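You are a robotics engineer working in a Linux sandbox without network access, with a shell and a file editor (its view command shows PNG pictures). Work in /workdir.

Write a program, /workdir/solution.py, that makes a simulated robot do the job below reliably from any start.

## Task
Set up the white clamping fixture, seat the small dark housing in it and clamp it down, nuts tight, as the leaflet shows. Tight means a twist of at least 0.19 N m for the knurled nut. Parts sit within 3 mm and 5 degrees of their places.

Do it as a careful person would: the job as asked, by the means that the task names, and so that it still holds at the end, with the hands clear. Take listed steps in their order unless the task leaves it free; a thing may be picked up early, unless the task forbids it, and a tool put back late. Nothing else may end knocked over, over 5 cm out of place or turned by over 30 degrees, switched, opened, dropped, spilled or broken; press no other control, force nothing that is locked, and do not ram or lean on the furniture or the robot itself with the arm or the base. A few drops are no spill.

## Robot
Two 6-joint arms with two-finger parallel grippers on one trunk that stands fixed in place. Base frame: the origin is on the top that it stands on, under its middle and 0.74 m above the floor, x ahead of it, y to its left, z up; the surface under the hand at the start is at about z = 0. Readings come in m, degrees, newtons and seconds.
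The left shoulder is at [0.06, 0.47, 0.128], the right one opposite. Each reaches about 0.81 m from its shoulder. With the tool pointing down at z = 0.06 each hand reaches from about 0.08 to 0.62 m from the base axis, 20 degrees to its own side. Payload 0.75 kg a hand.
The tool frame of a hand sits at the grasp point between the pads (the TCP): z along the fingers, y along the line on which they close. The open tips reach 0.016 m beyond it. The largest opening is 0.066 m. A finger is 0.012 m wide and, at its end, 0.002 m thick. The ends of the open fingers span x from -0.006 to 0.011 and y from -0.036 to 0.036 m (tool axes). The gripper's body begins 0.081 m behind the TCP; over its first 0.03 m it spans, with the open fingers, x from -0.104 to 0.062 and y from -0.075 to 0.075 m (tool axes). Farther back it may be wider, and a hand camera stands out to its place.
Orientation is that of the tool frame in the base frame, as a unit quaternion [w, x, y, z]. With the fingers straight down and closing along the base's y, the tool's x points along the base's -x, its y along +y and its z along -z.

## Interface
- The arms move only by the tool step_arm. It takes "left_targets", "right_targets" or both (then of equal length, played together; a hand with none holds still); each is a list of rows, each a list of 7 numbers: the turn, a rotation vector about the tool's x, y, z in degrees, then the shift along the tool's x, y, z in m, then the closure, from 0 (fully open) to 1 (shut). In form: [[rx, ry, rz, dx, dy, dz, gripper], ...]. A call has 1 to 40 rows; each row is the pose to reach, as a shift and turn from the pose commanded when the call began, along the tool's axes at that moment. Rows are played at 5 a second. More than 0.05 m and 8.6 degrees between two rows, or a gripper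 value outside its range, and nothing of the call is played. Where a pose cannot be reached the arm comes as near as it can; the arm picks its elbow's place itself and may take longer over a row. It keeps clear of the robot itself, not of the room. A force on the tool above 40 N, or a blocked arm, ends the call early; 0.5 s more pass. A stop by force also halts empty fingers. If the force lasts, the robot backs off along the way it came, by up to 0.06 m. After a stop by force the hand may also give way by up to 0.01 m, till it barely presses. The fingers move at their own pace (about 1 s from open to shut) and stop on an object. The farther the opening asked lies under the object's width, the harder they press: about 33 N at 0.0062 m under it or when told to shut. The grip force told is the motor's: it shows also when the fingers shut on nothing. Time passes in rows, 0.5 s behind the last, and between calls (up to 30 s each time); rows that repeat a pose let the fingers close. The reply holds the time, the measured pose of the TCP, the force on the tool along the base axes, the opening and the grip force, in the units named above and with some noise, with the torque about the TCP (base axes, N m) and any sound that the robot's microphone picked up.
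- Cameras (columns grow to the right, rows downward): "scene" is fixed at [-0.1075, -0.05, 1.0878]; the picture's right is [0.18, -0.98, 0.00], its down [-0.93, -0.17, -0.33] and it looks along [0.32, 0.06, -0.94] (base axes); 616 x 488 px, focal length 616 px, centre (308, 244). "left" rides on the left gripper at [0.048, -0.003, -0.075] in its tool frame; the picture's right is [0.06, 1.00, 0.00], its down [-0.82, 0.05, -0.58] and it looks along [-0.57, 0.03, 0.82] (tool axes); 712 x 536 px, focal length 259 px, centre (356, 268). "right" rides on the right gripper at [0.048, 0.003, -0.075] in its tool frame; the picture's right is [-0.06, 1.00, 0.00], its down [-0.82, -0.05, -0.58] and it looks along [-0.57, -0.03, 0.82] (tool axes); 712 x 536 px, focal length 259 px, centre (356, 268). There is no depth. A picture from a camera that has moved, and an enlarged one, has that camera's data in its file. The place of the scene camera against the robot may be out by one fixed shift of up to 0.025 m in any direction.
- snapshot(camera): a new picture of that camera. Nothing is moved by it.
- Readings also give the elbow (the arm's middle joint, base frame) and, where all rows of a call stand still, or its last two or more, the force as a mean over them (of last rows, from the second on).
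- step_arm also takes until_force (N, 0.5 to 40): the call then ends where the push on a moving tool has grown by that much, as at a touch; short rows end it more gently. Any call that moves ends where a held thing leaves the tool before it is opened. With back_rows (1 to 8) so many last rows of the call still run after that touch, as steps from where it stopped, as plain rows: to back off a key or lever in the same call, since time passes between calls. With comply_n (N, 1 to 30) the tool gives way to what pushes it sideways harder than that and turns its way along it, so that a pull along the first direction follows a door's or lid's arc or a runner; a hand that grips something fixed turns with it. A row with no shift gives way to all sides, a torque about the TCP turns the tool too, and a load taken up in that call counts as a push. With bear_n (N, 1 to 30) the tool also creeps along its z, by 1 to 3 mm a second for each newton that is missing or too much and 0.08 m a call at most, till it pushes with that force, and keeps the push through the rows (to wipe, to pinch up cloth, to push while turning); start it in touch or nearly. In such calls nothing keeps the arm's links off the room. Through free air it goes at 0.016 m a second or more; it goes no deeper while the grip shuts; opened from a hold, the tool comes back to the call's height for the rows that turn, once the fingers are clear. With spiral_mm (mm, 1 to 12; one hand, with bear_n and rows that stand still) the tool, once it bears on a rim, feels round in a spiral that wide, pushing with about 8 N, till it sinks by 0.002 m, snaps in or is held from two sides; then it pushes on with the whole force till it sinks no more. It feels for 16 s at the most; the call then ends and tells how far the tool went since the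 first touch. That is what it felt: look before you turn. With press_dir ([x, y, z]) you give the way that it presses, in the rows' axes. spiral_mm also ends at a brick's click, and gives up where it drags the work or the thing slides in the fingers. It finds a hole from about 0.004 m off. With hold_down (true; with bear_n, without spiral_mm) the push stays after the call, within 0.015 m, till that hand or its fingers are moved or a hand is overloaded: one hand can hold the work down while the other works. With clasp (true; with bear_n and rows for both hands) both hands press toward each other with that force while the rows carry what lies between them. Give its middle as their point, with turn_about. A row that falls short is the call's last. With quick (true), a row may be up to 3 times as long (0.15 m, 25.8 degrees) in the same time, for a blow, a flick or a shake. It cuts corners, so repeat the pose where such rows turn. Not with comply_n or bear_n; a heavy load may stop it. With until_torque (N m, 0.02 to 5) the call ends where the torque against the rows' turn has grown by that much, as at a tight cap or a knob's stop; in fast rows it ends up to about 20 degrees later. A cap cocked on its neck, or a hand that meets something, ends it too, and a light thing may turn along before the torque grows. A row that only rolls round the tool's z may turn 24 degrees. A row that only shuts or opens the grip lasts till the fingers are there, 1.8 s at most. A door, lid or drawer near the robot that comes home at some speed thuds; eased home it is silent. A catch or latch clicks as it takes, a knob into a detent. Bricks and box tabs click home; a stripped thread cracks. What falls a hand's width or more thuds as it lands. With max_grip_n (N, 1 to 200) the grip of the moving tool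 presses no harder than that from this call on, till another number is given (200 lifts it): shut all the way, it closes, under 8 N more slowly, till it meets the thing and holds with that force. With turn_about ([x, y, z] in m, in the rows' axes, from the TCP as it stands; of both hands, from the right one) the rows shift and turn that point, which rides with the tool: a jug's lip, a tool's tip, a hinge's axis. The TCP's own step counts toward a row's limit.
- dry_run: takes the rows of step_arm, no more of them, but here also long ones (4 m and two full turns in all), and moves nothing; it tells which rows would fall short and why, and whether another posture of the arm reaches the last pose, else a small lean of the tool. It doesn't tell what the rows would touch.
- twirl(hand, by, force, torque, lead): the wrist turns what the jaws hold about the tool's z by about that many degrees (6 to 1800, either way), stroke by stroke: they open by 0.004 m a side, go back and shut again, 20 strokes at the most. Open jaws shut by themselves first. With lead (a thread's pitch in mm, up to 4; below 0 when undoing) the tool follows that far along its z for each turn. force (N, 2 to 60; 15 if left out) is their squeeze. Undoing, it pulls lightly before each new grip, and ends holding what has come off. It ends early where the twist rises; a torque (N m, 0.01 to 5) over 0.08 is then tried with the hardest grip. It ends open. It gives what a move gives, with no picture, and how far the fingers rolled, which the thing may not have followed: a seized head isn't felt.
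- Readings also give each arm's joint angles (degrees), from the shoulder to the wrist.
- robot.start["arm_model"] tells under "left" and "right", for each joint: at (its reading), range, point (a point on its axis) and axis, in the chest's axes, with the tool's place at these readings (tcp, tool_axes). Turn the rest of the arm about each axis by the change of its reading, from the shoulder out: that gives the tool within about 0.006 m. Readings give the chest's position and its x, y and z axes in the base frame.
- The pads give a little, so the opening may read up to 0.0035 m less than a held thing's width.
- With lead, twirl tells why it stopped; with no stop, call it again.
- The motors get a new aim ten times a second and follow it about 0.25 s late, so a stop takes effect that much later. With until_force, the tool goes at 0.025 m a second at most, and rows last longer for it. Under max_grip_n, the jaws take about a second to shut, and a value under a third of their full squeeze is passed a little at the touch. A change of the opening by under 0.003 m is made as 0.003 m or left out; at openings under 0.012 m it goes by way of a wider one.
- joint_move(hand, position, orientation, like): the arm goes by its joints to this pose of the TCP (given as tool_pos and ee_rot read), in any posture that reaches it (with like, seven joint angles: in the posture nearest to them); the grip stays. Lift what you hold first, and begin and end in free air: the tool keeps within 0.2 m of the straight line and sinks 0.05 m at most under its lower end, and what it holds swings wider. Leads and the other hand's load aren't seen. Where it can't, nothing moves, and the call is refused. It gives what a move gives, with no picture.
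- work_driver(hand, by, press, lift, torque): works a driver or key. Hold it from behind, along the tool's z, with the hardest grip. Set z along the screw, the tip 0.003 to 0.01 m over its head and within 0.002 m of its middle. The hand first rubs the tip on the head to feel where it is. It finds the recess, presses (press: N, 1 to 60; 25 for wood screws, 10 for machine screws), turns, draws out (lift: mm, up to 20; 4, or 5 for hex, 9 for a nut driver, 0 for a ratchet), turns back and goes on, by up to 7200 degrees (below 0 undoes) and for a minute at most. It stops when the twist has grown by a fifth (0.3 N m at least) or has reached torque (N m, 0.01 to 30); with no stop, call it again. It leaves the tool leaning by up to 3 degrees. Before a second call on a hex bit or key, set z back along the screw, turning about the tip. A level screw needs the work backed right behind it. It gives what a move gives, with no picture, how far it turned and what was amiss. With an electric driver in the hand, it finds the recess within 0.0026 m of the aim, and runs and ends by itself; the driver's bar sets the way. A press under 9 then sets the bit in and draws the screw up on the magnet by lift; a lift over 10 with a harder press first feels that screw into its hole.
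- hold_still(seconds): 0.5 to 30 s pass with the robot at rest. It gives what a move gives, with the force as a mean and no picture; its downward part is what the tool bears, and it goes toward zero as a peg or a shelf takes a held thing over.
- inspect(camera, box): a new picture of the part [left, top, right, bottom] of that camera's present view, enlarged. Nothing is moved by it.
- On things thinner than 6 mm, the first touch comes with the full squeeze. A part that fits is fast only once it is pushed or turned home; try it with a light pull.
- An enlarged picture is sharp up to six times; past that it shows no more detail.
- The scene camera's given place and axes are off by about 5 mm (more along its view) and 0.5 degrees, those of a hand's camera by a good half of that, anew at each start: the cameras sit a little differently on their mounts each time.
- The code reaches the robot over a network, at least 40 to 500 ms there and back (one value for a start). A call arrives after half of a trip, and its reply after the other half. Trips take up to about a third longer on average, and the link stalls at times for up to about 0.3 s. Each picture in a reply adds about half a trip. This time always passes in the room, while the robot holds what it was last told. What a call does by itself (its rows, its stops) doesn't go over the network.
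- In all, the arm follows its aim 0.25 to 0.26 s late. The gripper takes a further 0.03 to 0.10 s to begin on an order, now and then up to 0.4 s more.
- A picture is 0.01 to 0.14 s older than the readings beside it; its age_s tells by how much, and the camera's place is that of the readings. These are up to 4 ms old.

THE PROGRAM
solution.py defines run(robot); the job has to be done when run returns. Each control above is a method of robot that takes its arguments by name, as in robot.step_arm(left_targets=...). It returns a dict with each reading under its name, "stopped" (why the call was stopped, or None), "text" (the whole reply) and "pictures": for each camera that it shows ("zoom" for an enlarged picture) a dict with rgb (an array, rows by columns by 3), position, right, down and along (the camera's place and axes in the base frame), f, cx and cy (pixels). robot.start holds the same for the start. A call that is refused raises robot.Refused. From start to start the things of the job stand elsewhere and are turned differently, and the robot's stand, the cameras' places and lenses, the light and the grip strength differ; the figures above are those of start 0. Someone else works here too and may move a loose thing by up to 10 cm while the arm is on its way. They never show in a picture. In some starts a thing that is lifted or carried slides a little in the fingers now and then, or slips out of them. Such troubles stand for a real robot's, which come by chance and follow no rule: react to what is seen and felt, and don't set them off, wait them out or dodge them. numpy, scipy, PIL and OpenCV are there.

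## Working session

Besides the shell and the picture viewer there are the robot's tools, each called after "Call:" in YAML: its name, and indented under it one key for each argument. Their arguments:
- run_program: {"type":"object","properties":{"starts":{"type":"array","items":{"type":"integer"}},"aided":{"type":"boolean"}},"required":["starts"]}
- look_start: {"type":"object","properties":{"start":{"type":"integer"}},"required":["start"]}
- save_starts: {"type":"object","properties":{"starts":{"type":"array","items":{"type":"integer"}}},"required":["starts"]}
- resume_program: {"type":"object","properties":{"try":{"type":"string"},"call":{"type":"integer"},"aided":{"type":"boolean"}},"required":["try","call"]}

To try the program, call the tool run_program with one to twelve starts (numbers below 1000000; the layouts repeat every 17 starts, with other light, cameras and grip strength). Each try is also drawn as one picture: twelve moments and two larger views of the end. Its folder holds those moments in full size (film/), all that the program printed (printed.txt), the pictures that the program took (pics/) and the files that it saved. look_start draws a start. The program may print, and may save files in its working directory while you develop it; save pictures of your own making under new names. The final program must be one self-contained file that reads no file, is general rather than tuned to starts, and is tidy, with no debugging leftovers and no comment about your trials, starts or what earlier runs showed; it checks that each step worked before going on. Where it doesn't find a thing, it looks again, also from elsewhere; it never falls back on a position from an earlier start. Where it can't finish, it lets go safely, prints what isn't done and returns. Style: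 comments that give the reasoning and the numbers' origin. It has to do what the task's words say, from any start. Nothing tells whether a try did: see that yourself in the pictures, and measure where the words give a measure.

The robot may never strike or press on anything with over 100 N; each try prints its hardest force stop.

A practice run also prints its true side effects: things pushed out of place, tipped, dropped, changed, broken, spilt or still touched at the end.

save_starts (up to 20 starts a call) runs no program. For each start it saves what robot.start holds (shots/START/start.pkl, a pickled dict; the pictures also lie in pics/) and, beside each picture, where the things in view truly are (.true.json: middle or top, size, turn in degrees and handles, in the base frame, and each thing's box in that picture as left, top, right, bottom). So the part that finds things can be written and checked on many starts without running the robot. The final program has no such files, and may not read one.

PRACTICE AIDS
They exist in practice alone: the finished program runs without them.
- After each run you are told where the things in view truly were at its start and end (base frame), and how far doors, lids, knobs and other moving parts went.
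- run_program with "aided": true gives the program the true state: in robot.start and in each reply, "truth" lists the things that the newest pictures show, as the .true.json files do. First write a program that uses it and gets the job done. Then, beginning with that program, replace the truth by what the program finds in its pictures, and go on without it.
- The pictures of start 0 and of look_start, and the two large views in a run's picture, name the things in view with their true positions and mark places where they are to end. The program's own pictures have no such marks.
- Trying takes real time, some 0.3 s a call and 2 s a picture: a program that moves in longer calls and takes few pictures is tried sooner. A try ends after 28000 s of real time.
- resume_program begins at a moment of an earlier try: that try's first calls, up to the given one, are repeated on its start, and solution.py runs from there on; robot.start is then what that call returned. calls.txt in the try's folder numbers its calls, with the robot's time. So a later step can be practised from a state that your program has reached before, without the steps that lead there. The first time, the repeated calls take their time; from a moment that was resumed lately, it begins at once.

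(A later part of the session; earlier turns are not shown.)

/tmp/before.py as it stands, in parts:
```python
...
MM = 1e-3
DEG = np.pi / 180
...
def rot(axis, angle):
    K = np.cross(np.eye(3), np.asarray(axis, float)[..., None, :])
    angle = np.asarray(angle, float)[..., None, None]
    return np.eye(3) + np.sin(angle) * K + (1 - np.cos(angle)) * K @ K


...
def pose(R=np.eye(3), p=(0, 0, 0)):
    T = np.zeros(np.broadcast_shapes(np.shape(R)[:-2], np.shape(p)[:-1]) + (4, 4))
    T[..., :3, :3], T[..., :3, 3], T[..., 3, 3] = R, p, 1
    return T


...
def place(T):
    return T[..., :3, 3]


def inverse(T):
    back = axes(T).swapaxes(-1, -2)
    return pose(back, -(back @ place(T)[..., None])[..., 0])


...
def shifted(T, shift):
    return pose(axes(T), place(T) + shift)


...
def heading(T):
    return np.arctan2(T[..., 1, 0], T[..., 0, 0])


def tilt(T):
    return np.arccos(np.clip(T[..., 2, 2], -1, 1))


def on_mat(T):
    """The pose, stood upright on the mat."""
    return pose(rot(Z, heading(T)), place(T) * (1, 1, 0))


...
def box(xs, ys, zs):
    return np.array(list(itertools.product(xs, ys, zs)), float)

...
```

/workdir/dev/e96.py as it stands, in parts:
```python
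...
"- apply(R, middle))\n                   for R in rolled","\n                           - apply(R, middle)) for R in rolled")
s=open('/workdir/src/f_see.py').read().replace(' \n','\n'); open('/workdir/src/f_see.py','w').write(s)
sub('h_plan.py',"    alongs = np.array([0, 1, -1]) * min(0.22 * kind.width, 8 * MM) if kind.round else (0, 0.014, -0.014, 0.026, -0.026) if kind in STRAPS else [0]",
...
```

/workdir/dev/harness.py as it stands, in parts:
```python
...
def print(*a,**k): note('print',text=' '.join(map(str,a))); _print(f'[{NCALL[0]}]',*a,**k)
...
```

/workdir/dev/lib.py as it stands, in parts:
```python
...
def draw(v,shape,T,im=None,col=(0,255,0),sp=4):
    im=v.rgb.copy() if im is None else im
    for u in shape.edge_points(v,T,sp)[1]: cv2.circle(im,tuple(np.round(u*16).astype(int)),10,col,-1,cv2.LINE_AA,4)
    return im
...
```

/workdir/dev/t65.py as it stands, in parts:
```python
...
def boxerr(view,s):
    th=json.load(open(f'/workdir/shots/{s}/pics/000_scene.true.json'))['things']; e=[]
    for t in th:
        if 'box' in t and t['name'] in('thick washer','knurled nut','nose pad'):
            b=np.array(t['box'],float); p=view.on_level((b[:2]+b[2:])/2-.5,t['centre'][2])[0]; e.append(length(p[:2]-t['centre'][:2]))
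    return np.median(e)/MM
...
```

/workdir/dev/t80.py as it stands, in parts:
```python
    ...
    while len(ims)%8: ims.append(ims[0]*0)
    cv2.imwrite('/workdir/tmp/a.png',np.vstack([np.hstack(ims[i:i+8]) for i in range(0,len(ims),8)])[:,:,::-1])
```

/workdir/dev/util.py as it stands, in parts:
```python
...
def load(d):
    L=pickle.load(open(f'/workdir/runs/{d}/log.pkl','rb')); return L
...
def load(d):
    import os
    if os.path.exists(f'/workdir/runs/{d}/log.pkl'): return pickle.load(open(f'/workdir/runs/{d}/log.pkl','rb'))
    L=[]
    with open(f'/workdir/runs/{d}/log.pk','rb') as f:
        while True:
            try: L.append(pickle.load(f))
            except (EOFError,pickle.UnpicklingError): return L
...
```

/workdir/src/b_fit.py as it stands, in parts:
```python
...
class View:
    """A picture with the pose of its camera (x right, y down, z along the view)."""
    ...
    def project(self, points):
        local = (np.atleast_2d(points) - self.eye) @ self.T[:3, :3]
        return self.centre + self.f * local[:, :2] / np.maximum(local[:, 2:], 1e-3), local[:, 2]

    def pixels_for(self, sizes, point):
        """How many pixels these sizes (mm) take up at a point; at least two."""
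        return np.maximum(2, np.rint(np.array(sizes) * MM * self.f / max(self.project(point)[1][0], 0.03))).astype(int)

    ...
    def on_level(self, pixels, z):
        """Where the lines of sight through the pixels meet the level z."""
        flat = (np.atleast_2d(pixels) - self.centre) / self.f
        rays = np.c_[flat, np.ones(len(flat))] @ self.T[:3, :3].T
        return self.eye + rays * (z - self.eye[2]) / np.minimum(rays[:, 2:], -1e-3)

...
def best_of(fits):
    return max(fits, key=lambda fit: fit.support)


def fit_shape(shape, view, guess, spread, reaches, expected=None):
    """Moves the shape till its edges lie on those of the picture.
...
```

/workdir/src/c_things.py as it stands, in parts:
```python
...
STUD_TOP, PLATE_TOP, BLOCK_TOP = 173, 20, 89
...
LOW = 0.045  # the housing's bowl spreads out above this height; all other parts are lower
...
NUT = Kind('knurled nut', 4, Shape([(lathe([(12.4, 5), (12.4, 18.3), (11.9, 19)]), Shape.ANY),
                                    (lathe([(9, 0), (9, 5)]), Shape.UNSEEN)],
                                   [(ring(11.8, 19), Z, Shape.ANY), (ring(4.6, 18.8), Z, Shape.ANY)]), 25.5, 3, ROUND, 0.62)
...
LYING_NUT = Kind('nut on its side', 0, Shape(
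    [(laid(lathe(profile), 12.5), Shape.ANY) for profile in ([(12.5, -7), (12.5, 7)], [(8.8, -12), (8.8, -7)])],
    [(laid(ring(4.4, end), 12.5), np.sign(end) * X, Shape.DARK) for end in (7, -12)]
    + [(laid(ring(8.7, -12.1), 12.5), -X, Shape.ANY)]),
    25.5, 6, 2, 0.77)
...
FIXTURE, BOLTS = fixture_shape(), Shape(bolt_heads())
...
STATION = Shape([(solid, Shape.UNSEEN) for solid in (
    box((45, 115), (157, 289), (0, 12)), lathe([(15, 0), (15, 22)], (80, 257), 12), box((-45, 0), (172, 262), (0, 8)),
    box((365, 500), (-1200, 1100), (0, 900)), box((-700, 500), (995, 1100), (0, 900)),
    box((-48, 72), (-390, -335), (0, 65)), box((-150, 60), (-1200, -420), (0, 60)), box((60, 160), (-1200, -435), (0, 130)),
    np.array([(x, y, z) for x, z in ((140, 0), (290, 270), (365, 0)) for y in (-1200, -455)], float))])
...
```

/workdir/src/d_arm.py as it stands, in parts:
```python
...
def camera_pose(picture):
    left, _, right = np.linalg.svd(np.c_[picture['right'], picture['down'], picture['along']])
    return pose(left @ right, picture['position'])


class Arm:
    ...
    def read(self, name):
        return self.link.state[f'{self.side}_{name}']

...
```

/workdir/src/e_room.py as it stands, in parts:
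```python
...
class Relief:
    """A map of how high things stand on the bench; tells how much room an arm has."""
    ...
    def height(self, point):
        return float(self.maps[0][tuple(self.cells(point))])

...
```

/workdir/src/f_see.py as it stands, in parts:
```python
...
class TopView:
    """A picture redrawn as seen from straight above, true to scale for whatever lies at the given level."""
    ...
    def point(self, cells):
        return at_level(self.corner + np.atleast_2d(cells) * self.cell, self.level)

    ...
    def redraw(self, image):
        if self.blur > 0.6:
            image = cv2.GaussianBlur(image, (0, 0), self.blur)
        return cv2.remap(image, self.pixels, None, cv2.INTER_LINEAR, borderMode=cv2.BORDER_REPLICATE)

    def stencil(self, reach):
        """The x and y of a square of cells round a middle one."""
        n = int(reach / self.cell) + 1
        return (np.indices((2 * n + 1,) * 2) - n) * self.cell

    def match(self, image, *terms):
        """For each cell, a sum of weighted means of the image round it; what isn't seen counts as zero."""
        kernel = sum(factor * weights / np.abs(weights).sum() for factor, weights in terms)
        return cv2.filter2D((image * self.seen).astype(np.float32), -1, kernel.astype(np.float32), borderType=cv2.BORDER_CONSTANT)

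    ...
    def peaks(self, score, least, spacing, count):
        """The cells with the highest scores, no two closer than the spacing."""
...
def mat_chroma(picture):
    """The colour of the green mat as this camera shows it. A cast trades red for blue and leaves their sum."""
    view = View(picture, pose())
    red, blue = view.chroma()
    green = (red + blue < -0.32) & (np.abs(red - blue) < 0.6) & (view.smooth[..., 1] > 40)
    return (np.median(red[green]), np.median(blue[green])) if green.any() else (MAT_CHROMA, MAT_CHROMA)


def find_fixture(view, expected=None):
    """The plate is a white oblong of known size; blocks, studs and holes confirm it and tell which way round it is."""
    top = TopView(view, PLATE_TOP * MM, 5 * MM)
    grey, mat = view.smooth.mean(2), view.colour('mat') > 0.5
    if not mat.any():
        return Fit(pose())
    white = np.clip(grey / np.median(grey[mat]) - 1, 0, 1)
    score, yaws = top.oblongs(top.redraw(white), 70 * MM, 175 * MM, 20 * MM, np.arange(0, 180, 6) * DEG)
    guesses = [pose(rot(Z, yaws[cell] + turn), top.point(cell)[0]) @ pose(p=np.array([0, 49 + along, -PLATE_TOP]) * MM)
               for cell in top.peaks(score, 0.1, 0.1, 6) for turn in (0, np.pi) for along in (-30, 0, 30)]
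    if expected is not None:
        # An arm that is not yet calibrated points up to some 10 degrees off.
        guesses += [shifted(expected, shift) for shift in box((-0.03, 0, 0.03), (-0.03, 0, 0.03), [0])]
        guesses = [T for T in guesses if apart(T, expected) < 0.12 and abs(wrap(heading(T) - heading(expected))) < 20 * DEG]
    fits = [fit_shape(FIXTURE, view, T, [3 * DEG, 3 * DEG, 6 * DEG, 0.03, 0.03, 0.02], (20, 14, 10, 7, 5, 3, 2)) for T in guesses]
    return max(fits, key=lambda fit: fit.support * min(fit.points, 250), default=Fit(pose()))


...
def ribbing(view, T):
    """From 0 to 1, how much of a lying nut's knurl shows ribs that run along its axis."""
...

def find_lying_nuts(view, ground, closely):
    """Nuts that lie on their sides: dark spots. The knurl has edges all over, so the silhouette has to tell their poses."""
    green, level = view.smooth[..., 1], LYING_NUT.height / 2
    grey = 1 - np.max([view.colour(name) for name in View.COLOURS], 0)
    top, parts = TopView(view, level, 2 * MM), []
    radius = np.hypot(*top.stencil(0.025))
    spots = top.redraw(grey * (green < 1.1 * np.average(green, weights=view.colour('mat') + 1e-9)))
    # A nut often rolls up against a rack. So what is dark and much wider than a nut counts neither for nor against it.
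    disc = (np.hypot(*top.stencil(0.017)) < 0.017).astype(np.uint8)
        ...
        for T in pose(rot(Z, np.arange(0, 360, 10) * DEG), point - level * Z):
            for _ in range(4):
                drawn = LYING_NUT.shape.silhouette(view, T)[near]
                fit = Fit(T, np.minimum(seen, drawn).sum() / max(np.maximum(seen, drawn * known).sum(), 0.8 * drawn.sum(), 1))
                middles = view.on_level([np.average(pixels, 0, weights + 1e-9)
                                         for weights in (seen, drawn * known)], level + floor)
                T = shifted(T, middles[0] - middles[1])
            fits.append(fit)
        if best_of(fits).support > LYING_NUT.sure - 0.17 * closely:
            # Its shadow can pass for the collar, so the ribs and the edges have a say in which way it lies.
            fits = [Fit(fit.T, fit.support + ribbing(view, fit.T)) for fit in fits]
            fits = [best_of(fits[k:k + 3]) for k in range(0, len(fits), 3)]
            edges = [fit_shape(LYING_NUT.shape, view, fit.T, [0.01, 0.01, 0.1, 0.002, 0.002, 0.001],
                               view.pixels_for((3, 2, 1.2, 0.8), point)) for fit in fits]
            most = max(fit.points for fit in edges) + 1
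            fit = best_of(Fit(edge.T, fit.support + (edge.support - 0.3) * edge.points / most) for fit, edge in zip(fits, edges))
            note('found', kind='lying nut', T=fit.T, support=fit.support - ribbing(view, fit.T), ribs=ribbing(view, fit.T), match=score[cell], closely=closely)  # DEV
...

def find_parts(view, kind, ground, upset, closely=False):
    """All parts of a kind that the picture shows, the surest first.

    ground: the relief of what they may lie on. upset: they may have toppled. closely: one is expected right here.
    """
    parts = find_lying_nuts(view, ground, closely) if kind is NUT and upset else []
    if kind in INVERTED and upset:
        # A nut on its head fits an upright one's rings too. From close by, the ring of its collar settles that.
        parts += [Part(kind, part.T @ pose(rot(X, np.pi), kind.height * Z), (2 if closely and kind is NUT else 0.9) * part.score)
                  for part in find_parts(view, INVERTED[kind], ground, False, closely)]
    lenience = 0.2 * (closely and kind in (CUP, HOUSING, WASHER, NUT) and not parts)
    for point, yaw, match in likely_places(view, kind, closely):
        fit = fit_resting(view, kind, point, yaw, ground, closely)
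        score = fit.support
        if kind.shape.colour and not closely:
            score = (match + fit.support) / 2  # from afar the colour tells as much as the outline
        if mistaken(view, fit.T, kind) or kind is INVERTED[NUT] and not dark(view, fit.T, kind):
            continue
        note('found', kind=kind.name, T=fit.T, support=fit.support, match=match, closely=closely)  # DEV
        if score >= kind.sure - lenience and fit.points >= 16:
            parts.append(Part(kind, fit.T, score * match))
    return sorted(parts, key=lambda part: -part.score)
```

View /tmp/c.png

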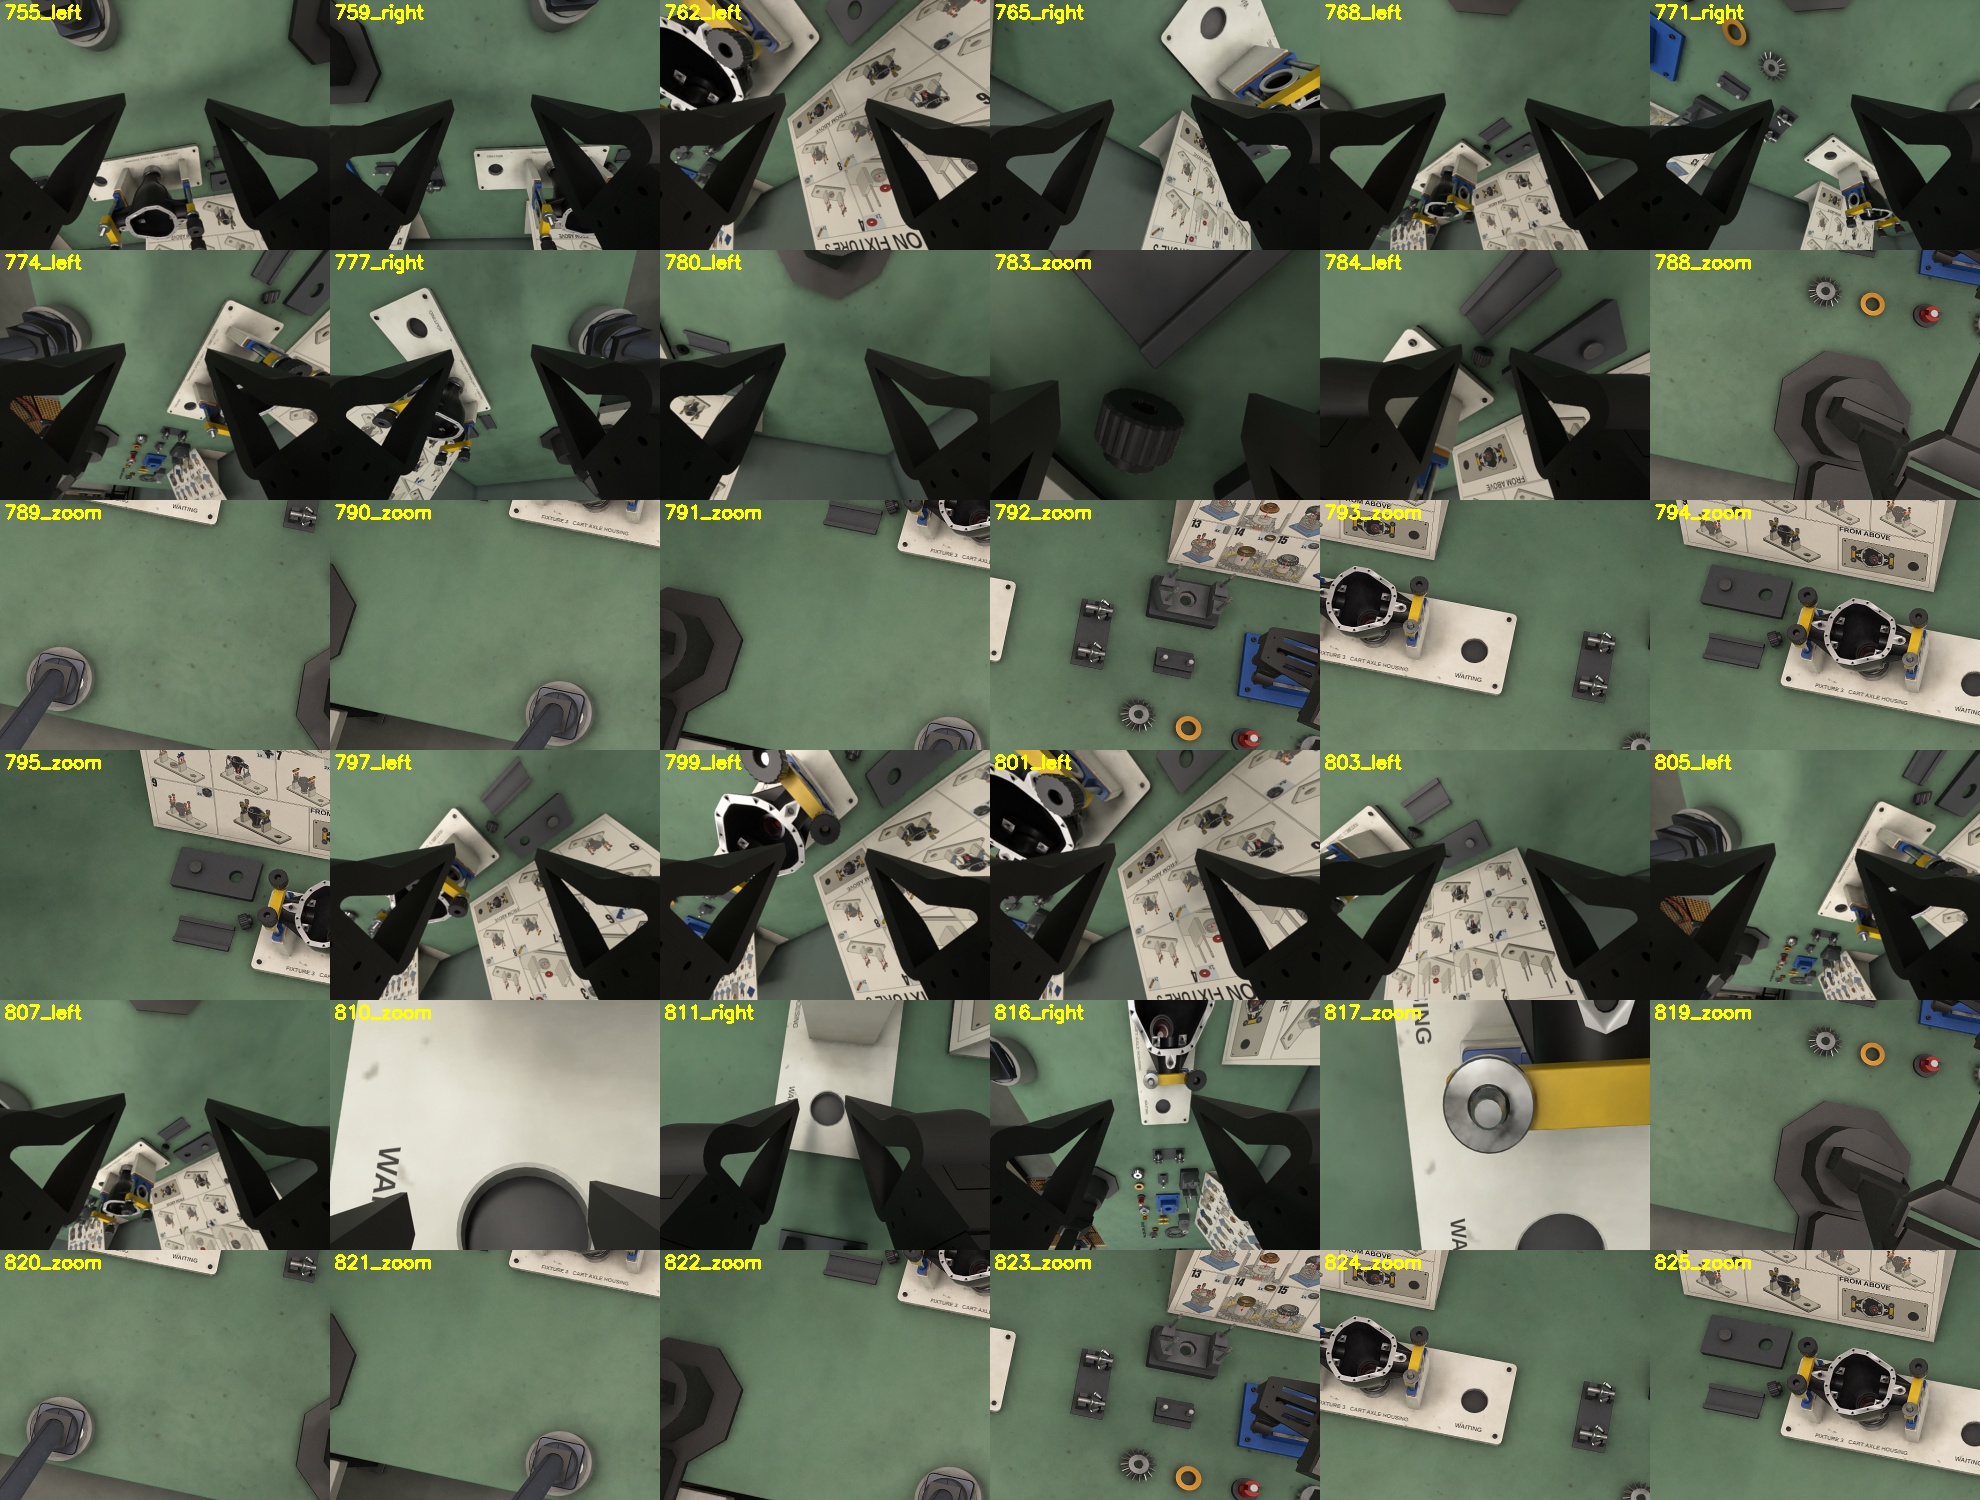

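```bash
cd /workdir/dev; for s in 87 88 89 90 91 92 93 94 95 96 97 98; do stat -c '%w | %y %n' ../runs/040_start$s/printed.txt ../runs/040_start$s/pics/000_scene.png | cut -c12-19,48-58,74-; done | paste - - ; cat > t99.py <<'E'
from lib import *
import lib
from PIL import Image
def pic(run,name):
    p=json.load(open(f'/workdir/runs/040_start{run}/pics/{name}.json')); p['rgb']=np.array(Image.open(f'/workdir/runs/040_start{run}/pics/{name}.png').convert('RGB')); return p
def setup(run):
    sc=pic(run,'008_scene') if glob.glob(f'/workdir/runs/040_start{run}/pics/008_scene.png') else pic(run,'000_scene')
    v=View(sc,camera_pose(sc),mat_chroma(pic(run,'000_scene'))); f=find_fixture(v); F=on_mat(f.T); return F, F@inverse(f.T)@v.T
cases=[(98,'714_zoom',(145,640-500),'left'),(98,'783_zoom',(1140-990,428-250),'left'),(98,'692_zoom',(798-660,110),'left'),(90,'887_zoom',(495-330,412-250),'left'),(90,'889_zoom',(880-660,328-250),'left')]
ims=[]
Fs={r:setup(r) for r in (98,90)}
src=open('/workdir/src/f_see.py').read()
src=src[src.index('def find_lying_nuts'):src.index('def find_parts')]
src=src.replace("    for cell in top.peaks(score,","    print('  peak',score.max(), top.point(np.unravel_index(score.argmax(),score.shape)))\n    for cell in top.peaks(score,").replace("        if best_of(fits).support >","        print('   sil',best_of(fits).support,'ribs',max(ribbing(view,f.T) for f in fits),point); DBG.append((seen,near,best_of(fits).T))\n        if best_of(fits).support >")
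DBG=[]; exec(src)
for run,name,px,side in cases:
    p=pic(run,name); F=Fs[run][0]; T=camera_pose(p); mat=mat_chroma(pic(run,f'000_{side}'))
    v=View(p,T,mat); px=np.array(px)*v.size/np.array([330,250])
    true={98:(0.377,0.193,0.012),90:(0.342,0.086,0.015)}[run]
    at=v.on_level(px[None],true[2])[0]; print(run,name,'seen at',at,'eye',v.eye,'F',place(F),heading(F)/DEG)
    v=View(p,shifted(T,np.array(true)-at),mat)
    ground=Relief([(FIXTURE,F),(STATION,F)]); DBG.clear()
    ps=find_parts(v,NUT,ground,True,True); print('  ->',[(q.middle,q.score,tilt(q.T)/DEG) for q in ps])
    im=(255*(v.rgb/255.)**0.6).astype(np.uint8); m=np.zeros(im.shape[:2])
    for seen,near,TT in DBG: m[near]=seen; im=draw(v,LYING_NUT.shape,TT,im,(255,0,0))
    for q in ps: im=draw(v,NUT.shape,q.T,im)
    ims.append(np.vstack([cv2.resize(im,(400,300)),cv2.resize(np.dstack([m*255]*3).astype(np.uint8),(400,300))]))
cv2.imwrite('/tmp/a.png',np.hstack(ims)[...,::-1])
E
timeout 100 python t99.py; sed -n '/^STATION/,/^$/p' ../src/c_things.py; sed -n '/def colour/,/^    def [a-z]/p' ../src/b_fit.py
```

```text
02:59:297 02:59:29. ../runs/040_start87/printed.txt	02:59:301 00:00:00. ../runs/040_start87/pics/000_scene.png
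02:59:147 02:59:14. ../runs/040_start88/printed.txt	02:59:141 00:00:00. ../runs/040_start88/pics/000_scene.png
02:58:587 03:22:16. ../runs/040_start89/printed.txt	02:58:581 00:00:00. ../runs/040_start89/pics/000_scene.png
02:59:147 03:42:08. ../runs/040_start90/printed.txt	02:59:151 00:00:00. ../runs/040_start90/pics/000_scene.png
02:58:597 03:16:11. ../runs/040_start91/printed.txt	02:58:591 00:00:00. ../runs/040_start91/pics/000_scene.png
02:58:597 03:25:02. ../runs/040_start92/printed.txt	02:58:591 00:00:00. ../runs/040_start92/pics/000_scene.png
02:59:307 03:08:06. ../runs/040_start93/printed.txt	02:59:311 00:00:00. ../runs/040_start93/pics/000_scene.png
02:59:297 03:12:50. ../runs/040_start94/printed.txt	02:59:291 00:00:00. ../runs/040_start94/pics/000_scene.png
02:59:147 03:17:08. ../runs/040_start95/printed.txt	02:59:151 00:00:00. ../runs/040_start95/pics/000_scene.png
02:59:297 03:03:44. ../runs/040_start96/printed.txt	02:59:301 00:00:00. ../runs/040_start96/pics/000_scene.png
02:58:597 03:26:13. ../runs/040_start97/printed.txt	02:58:591 00:00:00. ../runs/040_start97/pics/000_scene.png
02:59:147 03:37:21. ../runs/040_start98/printed.txt	02:59:141 00:00:00. ../runs/040_start98/pics/000_scene.png
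98 714_zoom seen at [0.383 0.184 0.012] eye [0.373 0.266 0.135] F [0.366 0.058 0.   ] 0.2010755067602793
  -> [(array([0.323, 0.183, 0.012]), np.float64(0.08049219626183612), np.float64(89.89839909456651)), (array([0.384, 0.241, 0.012]), np.float64(0.06776924806504252), np.float64(89.5930161342967))]
98 783_zoom seen at [0.373 0.202 0.012] eye [0.331 0.247 0.147] F [0.366 0.058 0.   ] 0.2010755067602793
  -> [(array([0.378, 0.191, 0.012]), np.float64(0.10114907939971225), np.float64(90.04436261534585))]
98 692_zoom seen at [0.376 0.221 0.012] eye [0.372 0.223 0.151] F [0.366 0.058 0.   ] 0.2010755067602793
  -> [(array([0.375, 0.193, 0.014]), np.float64(0.08914877204025418), np.float64(90.61804065298462))]
90 887_zoom seen at [0.342 0.091 0.015] eye [0.373 0.131 0.141] F [ 0.384 -0.13   0.   ] 0.06321093561819748
  -> []
90 889_zoom seen at [0.347 0.094 0.015] eye [0.365 0.052 0.142] F [ 0.384 -0.13   0.   ] 0.06321093561819748
  -> []
STATION = Shape([(solid, Shape.UNSEEN) for solid in (
    box((45, 115), (157, 289), (0, 12)), lathe([(15, 0), (15, 22)], (80, 257), 12), box((-45, 0), (172, 262), (0, 8)),
    box((365, 500), (-1200, 1100), (0, 900)), box((-700, 500), (995, 1100), (0, 900)),
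    box((-48, 72), (-390, -335), (0, 65)), box((-150, 60), (-1200, -420), (0, 60)), box((60, 160), (-1200, -435), (0, 130)),
    np.array([(x, y, z) for x, z in ((140, 0), (290, 270), (365, 0)) for y in (-1200, -455)], float))])
# The leaflet is an A3 board that leans back by 30 degrees on a stand; its frame sits in the middle of its foot.
LEAFLET = Shape([(np.array([(x + back, y, z) for x, z in ((0, 5), (150, 265)) for back in (0, 2) for y in (-212, 212)], float),
                  Shape.BRIGHT), (np.array([(x, y, z) for x, z in ((4, 0), (154, 260), (200, 0)) for y in (-205, 205)], float),
                                  Shape.UNSEEN)])
# The robot's own pole, which leans back, and the feet of its arms, in the base frame.
STAND = Shape([(solid, Shape.UNSEEN) for solid in (
    lathe([(44, 0), (44, 12), (28, 40)], n=12), np.vstack([ring(20, 0, n=12), ring(20, 600, (-180, 0), 12)]),
    *[lathe(profile, (60, y), 12) for y in (-470, 470) for profile in ([(108, 0), (108, 15)], [(72, 0), (72, 150)])])])

    def colour(self, name):
        """From 0 to 1, how surely each pixel has this colour."""
        if name not in self.colours:
            self.colours[name] = np.clip(0.5 + 3 * self.COLOURS[name](*self.chroma()), 0, 1).astype(np.float32)
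        return self.colours[name]

    def project(self, points):
```

View /tmp/a.png

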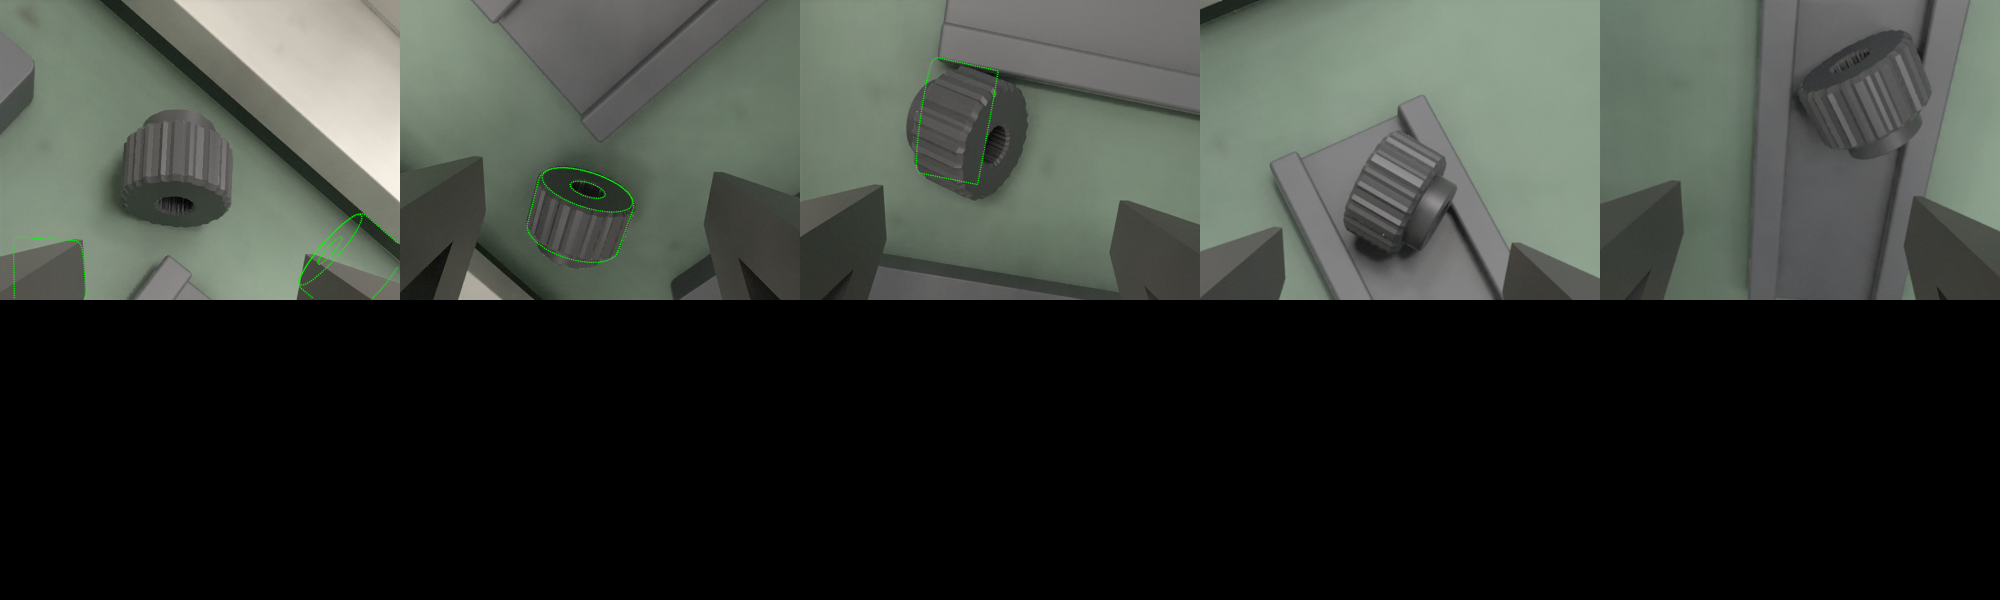

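```bash
cd /workdir/dev; cat > t100.py <<'E'
from lib import *
import lib
from PIL import Image
def pic(run,name):
    p=json.load(open(f'/workdir/runs/040_start{run}/pics/{name}.json')); p['rgb']=np.array(Image.open(f'/workdir/runs/040_start{run}/pics/{name}.png').convert('RGB')); return p
def find_by_ribs(view, ground):
    top = TopView(view, LYING_NUT.height - 2 * MM, 0.4 * MM)
    dx, dy = (cv2.Sobel(top.redraw(np.log(view.smooth[..., 1] + 20)), cv2.CV_32F, *order) / 8 for order in ((0, 1), (1, 0)))
    disc = np.hypot(*top.stencil(0.007)) < 0.007
    cos, sin = (top.match(image / (dx ** 2 + dy ** 2 + 0.012 ** 2) * (1 - top.redraw(view.blind)), (1, disc)) for image in (dy ** 2 - dx ** 2, -2 * dx * dy))
    score=np.hypot(cos, sin); DBG.append(score)
    out=[]
    for cell in top.peaks(score, 0.2, 0.03, 1):
        pixel = view.project(top.point(cell))[0]
        yaw=np.arctan2(sin[cell], cos[cell]) / 2
        under=ground.height(top.point(cell)[0])
        floor = PLATE_TOP * MM if 0.015 < under < LOW else 3*MM if 0<under else 0
        T = pose(rot(Z, yaw + np.array([0, np.pi])), view.on_level(pixel, floor + 0.02)[0] - 0.02 * Z)
        fits=[fit_shape(LYING_NUT.shape, view, t @ pose(p=shift*MM), [0.01, 0.08, 0.05, 0.003, 0.003, 0.001], view.pixels_for((3, 2, 1.2, 0.8), place(t))) for t in T for shift in box((-2,2),(-3,3),[0])]
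        most=max(f.points for f in fits)+1
        fit=max(fits,key=lambda f:(f.support-0.3)*f.points/most+ribbing(view,f.T))
        print('   score %.2f'%score[cell],'yaw %.0f'%(yaw/DEG),'floor',floor,' '.join('%.2f/%d/%.2f'%(f.support,f.points,ribbing(view,f.T)) for f in fits))
        out.append(fit)
    return out
DBG=[]
cases=[(98,'714_zoom',(145,640-500),'left'),(98,'783_zoom',(1140-990,428-250),'left'),(98,'692_zoom',(798-660,110),'left'),(98,'690_zoom',(490-330,130),'left'),(98,'688_zoom',(138,145),'left'),(90,'887_zoom',(495-330,412-250),'left'),(90,'889_zoom',(880-660,328-250),'left'),(90,'911_zoom',None,'right'),(98,'810_zoom',None,'right'),(90,'842_zoom',None,'right'),(90,'610_zoom',None,'right'),(89,'605_zoom',None,'right')]
Fs={98:pose(p=(0.37,0.039,0)),90:pose(p=(0.37,-0.111,0)),89:pose(p=(0.37,-0.111,0))}
ims=[]
for run,name,px,side in cases:
    p=pic(run,name); F=Fs[run]; T=camera_pose(p); mat=mat_chroma(pic(run,f'000_{side}'))
    v=View(p,T,mat)
    if px:
        px=np.array(px)*v.size/np.array([330,250])
        true={98:(0.377,0.193,0.012),90:(0.342,0.086,0.015)}[run]
        at=v.on_level(px[None],true[2])[0]
        v=View(p,shifted(T,np.array(true)-at),mat)
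    print(run,name,v.size)
    ground=Relief([(FIXTURE,F),(STATION,F)] if run==90 else [(FIXTURE,F)]); DBG.clear(); t=time.time()
    fs=find_by_ribs(v,ground); print('   %.1fs'%(time.time()-t), [place(f.T) for f in fs])
    im=(255*(v.rgb/255.)**0.6).astype(np.uint8)
    for f in fs: im=draw(v,LYING_NUT.shape,f.T,im)
    ims.append(cv2.resize(im,(480,360)))
cv2.imwrite('/tmp/a.png',np.vstack([np.hstack(ims[i:i+4]) for i in range(0,12,4)])[...,::-1])
E
timeout 100 python t100.py; sed -n '/^class View/,/    def project/p' ../src/b_fit.py; sed -n '/^class Part/,/^class Seat/p' ../src/c_things.py
```

```text
98 714_zoom (712, 536)
   score 0.74 yaw -60 floor 0 0.42/329/0.24 0.38/326/0.24 0.39/341/0.22 0.32/347/0.20 0.33/224/0.25 0.37/220/0.24 0.50/227/0.22 0.59/238/0.23
   0.4s [array([0.375, 0.197, 0.003])]
98 783_zoom (712, 536)
   score 0.71 yaw 1 floor 0 0.18/242/0.13 0.15/284/0.07 0.10/245/0.12 0.15/267/0.09 0.23/179/0.09 0.16/144/0.15 0.19/208/0.07 0.15/176/0.10
   0.6s [array([0.375, 0.167, 0.   ])]
98 692_zoom (712, 536)
   score 0.55 yaw -90 floor 0 0.03/257/0.18 0.13/253/0.17 0.03/257/0.18 0.13/252/0.17 0.09/334/0.16 0.04/342/0.18 0.08/333/0.14 0.04/343/0.18
   0.3s [array([ 0.369,  0.228, -0.   ])]
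98 690_zoom (712, 536)
   score 0.53 yaw -21 floor 0 0.12/309/0.15 0.03/298/0.16 0.08/194/0.13 0.04/290/0.13 0.07/226/0.06 0.06/223/0.10 0.04/223/0.16 0.06/222/0.16
   0.5s [array([ 0.387,  0.213, -0.   ])]
98 688_zoom (712, 536)
   score 0.74 yaw 1 floor 0.02 0.01/200/0.19 0.14/204/0.16 0.02/257/0.19 0.14/241/0.17 0.09/362/0.17 0.05/372/0.19 0.09/336/0.16 0.05/350/0.19
   0.6s [array([0.339, 0.178, 0.02 ])]
90 887_zoom (712, 536)
   score 0.75 yaw -60 floor 0.003 0.76/311/0.33 0.41/230/0.30 0.54/331/0.29 0.37/322/0.26 0.32/249/0.29 0.40/248/0.32 0.25/245/0.25 0.41/247/0.34
   0.5s [array([ 0.342,  0.084, -0.001])]
90 889_zoom (712, 536)
   score 0.82 yaw -59 floor 0.003 0.42/259/0.21 0.30/262/0.20 0.64/261/0.22 0.24/265/0.20 0.23/366/0.18 0.35/359/0.22 0.35/349/0.23 0.53/349/0.26
   0.3s [array([0.337, 0.088, 0.003])]
90 911_zoom (712, 536)
   score 0.69 yaw -32 floor 0.02 0.08/277/0.14 0.21/288/0.12 0.10/278/0.13 0.31/284/0.12 0.16/227/0.12 0.07/218/0.13 0.11/223/0.11 0.07/218/0.06
   0.3s [array([ 0.354, -0.282,  0.02 ])]
98 810_zoom (712, 536)
   score 0.67 yaw 35 floor 0.02 0.22/183/0.10 0.06/238/0.12 0.24/250/0.14 0.08/315/0.13 0.05/238/0.13 0.19/211/0.13 0.06/239/0.10 0.10/181/0.10
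   0.4s [array([ 0.354, -0.126,  0.02 ])]
90 842_zoom (712, 536)
   score 0.55 yaw 85 floor 0.02 0.01/184/0.11 0.01/150/0.14 0.03/246/0.11 0.01/151/0.15 0.01/194/0.15 0.03/349/0.11 0.01/217/0.15 0.04/355/0.10
   0.3s [array([ 0.438, -0.185,  0.02 ])]
90 610_zoom (712, 536)
   score 0.47 yaw -50 floor 0 0.04/246/0.05 0.06/266/0.04 0.05/215/0.04 0.09/269/0.03 0.05/346/0.03 0.03/213/0.04 0.05/363/0.04 0.04/285/0.05
   0.3s [array([ 0.195, -0.39 , -0.   ])]
89 605_zoom (712, 536)
   score 0.43 yaw 2 floor 0 0.08/331/0.01 0.02/262/0.02 0.08/367/0.03 0.06/289/0.02 0.05/248/0.02 0.08/280/0.01 0.05/254/0.02 0.08/267/0.02
   0.3s [array([0.298, 0.213, 0.   ])]
class View:
    """A picture with the pose of its camera (x right, y down, z along the view)."""

    # Each colour as a test on log(red / green) and log(blue / green), counted from the mat's own values,
    # which cancels the camera's colour cast. Above zero is that colour.
    COLOURS = {'blue': lambda r, b: b - 0.45,
               'amber': lambda r, b: np.minimum(-b - 0.25, r),
               'red': lambda r, b: np.minimum(r - 0.85, b + 0.4),
               'mat': lambda r, b: 3 * (0.14 - np.hypot(r, b))}

    def __init__(self, picture, T, mat=(0, 0)):
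        self.mat = mat
        self.rgb = np.asarray(picture['rgb'])
        self.smooth = cv2.GaussianBlur(self.rgb.astype(np.float32), (0, 0), 0.6)
        self.size = self.rgb.shape[1::-1]
        self.f = picture['f']
        self.centre = np.array([picture['cx'], picture['cy']]) - 0.5  # arrays count from a pixel's middle
        self.T = T
        self.blind = np.zeros(self.rgb.shape[:2], np.uint8)
        self.colours = {}

    @property
    def eye(self):
        return self.T[:3, 3]

    def chroma(self):
        logs = np.log(self.smooth + 4)  # the 4 keeps the grain of black areas from looking coloured
        return logs[..., 0] - logs[..., 1] - self.mat[0], logs[..., 2] - logs[..., 1] - self.mat[1]

    def colour(self, name):
        """From 0 to 1, how surely each pixel has this colour."""
        if name not in self.colours:
            self.colours[name] = np.clip(0.5 + 3 * self.COLOURS[name](*self.chroma()), 0, 1).astype(np.float32)
        return self.colours[name]

    def project(self, points):
class Part:
    """One part and where it is. held: its pose in the tool's frame while it is carried."""

    def __init__(self, kind, T, score=1.0):
        self.kind, self.T, self.score = kind, T, score
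        self.held = None
        self.doubts = 0  # how often a close look has found nothing here
        self.handed_over_by = None  # the arm that has put it down for the other one
        self.failed_grips = []  # the tool's axes
        self.bears = False  # of a nut: it has come down on its washer
        self.tight_at = None  # of a nut: the wrist's spin at which it was last found tight

    @property
    def middle(self):
        return apply(self.T, self.kind.height / 2 * Z)

    def stance(self):
        """The kind as which it is to be gripped, and that kind's pose."""
        if self.kind not in LYING or tilt(self.T) < 60 * DEG:
            return self.kind, self.T
        if self.kind in INVERTED and tilt(self.T) > 135 * DEG:
            return INVERTED[self.kind], pose(p=apply(self.T, self.kind.height * Z))
        kind, height = LYING[self.kind]
        return kind, pose(rot(Z, np.arctan2(self.T[1, 2], self.T[0, 2])), apply(self.T, height * Z) - kind.height / 2 * Z)


class Seat:
```

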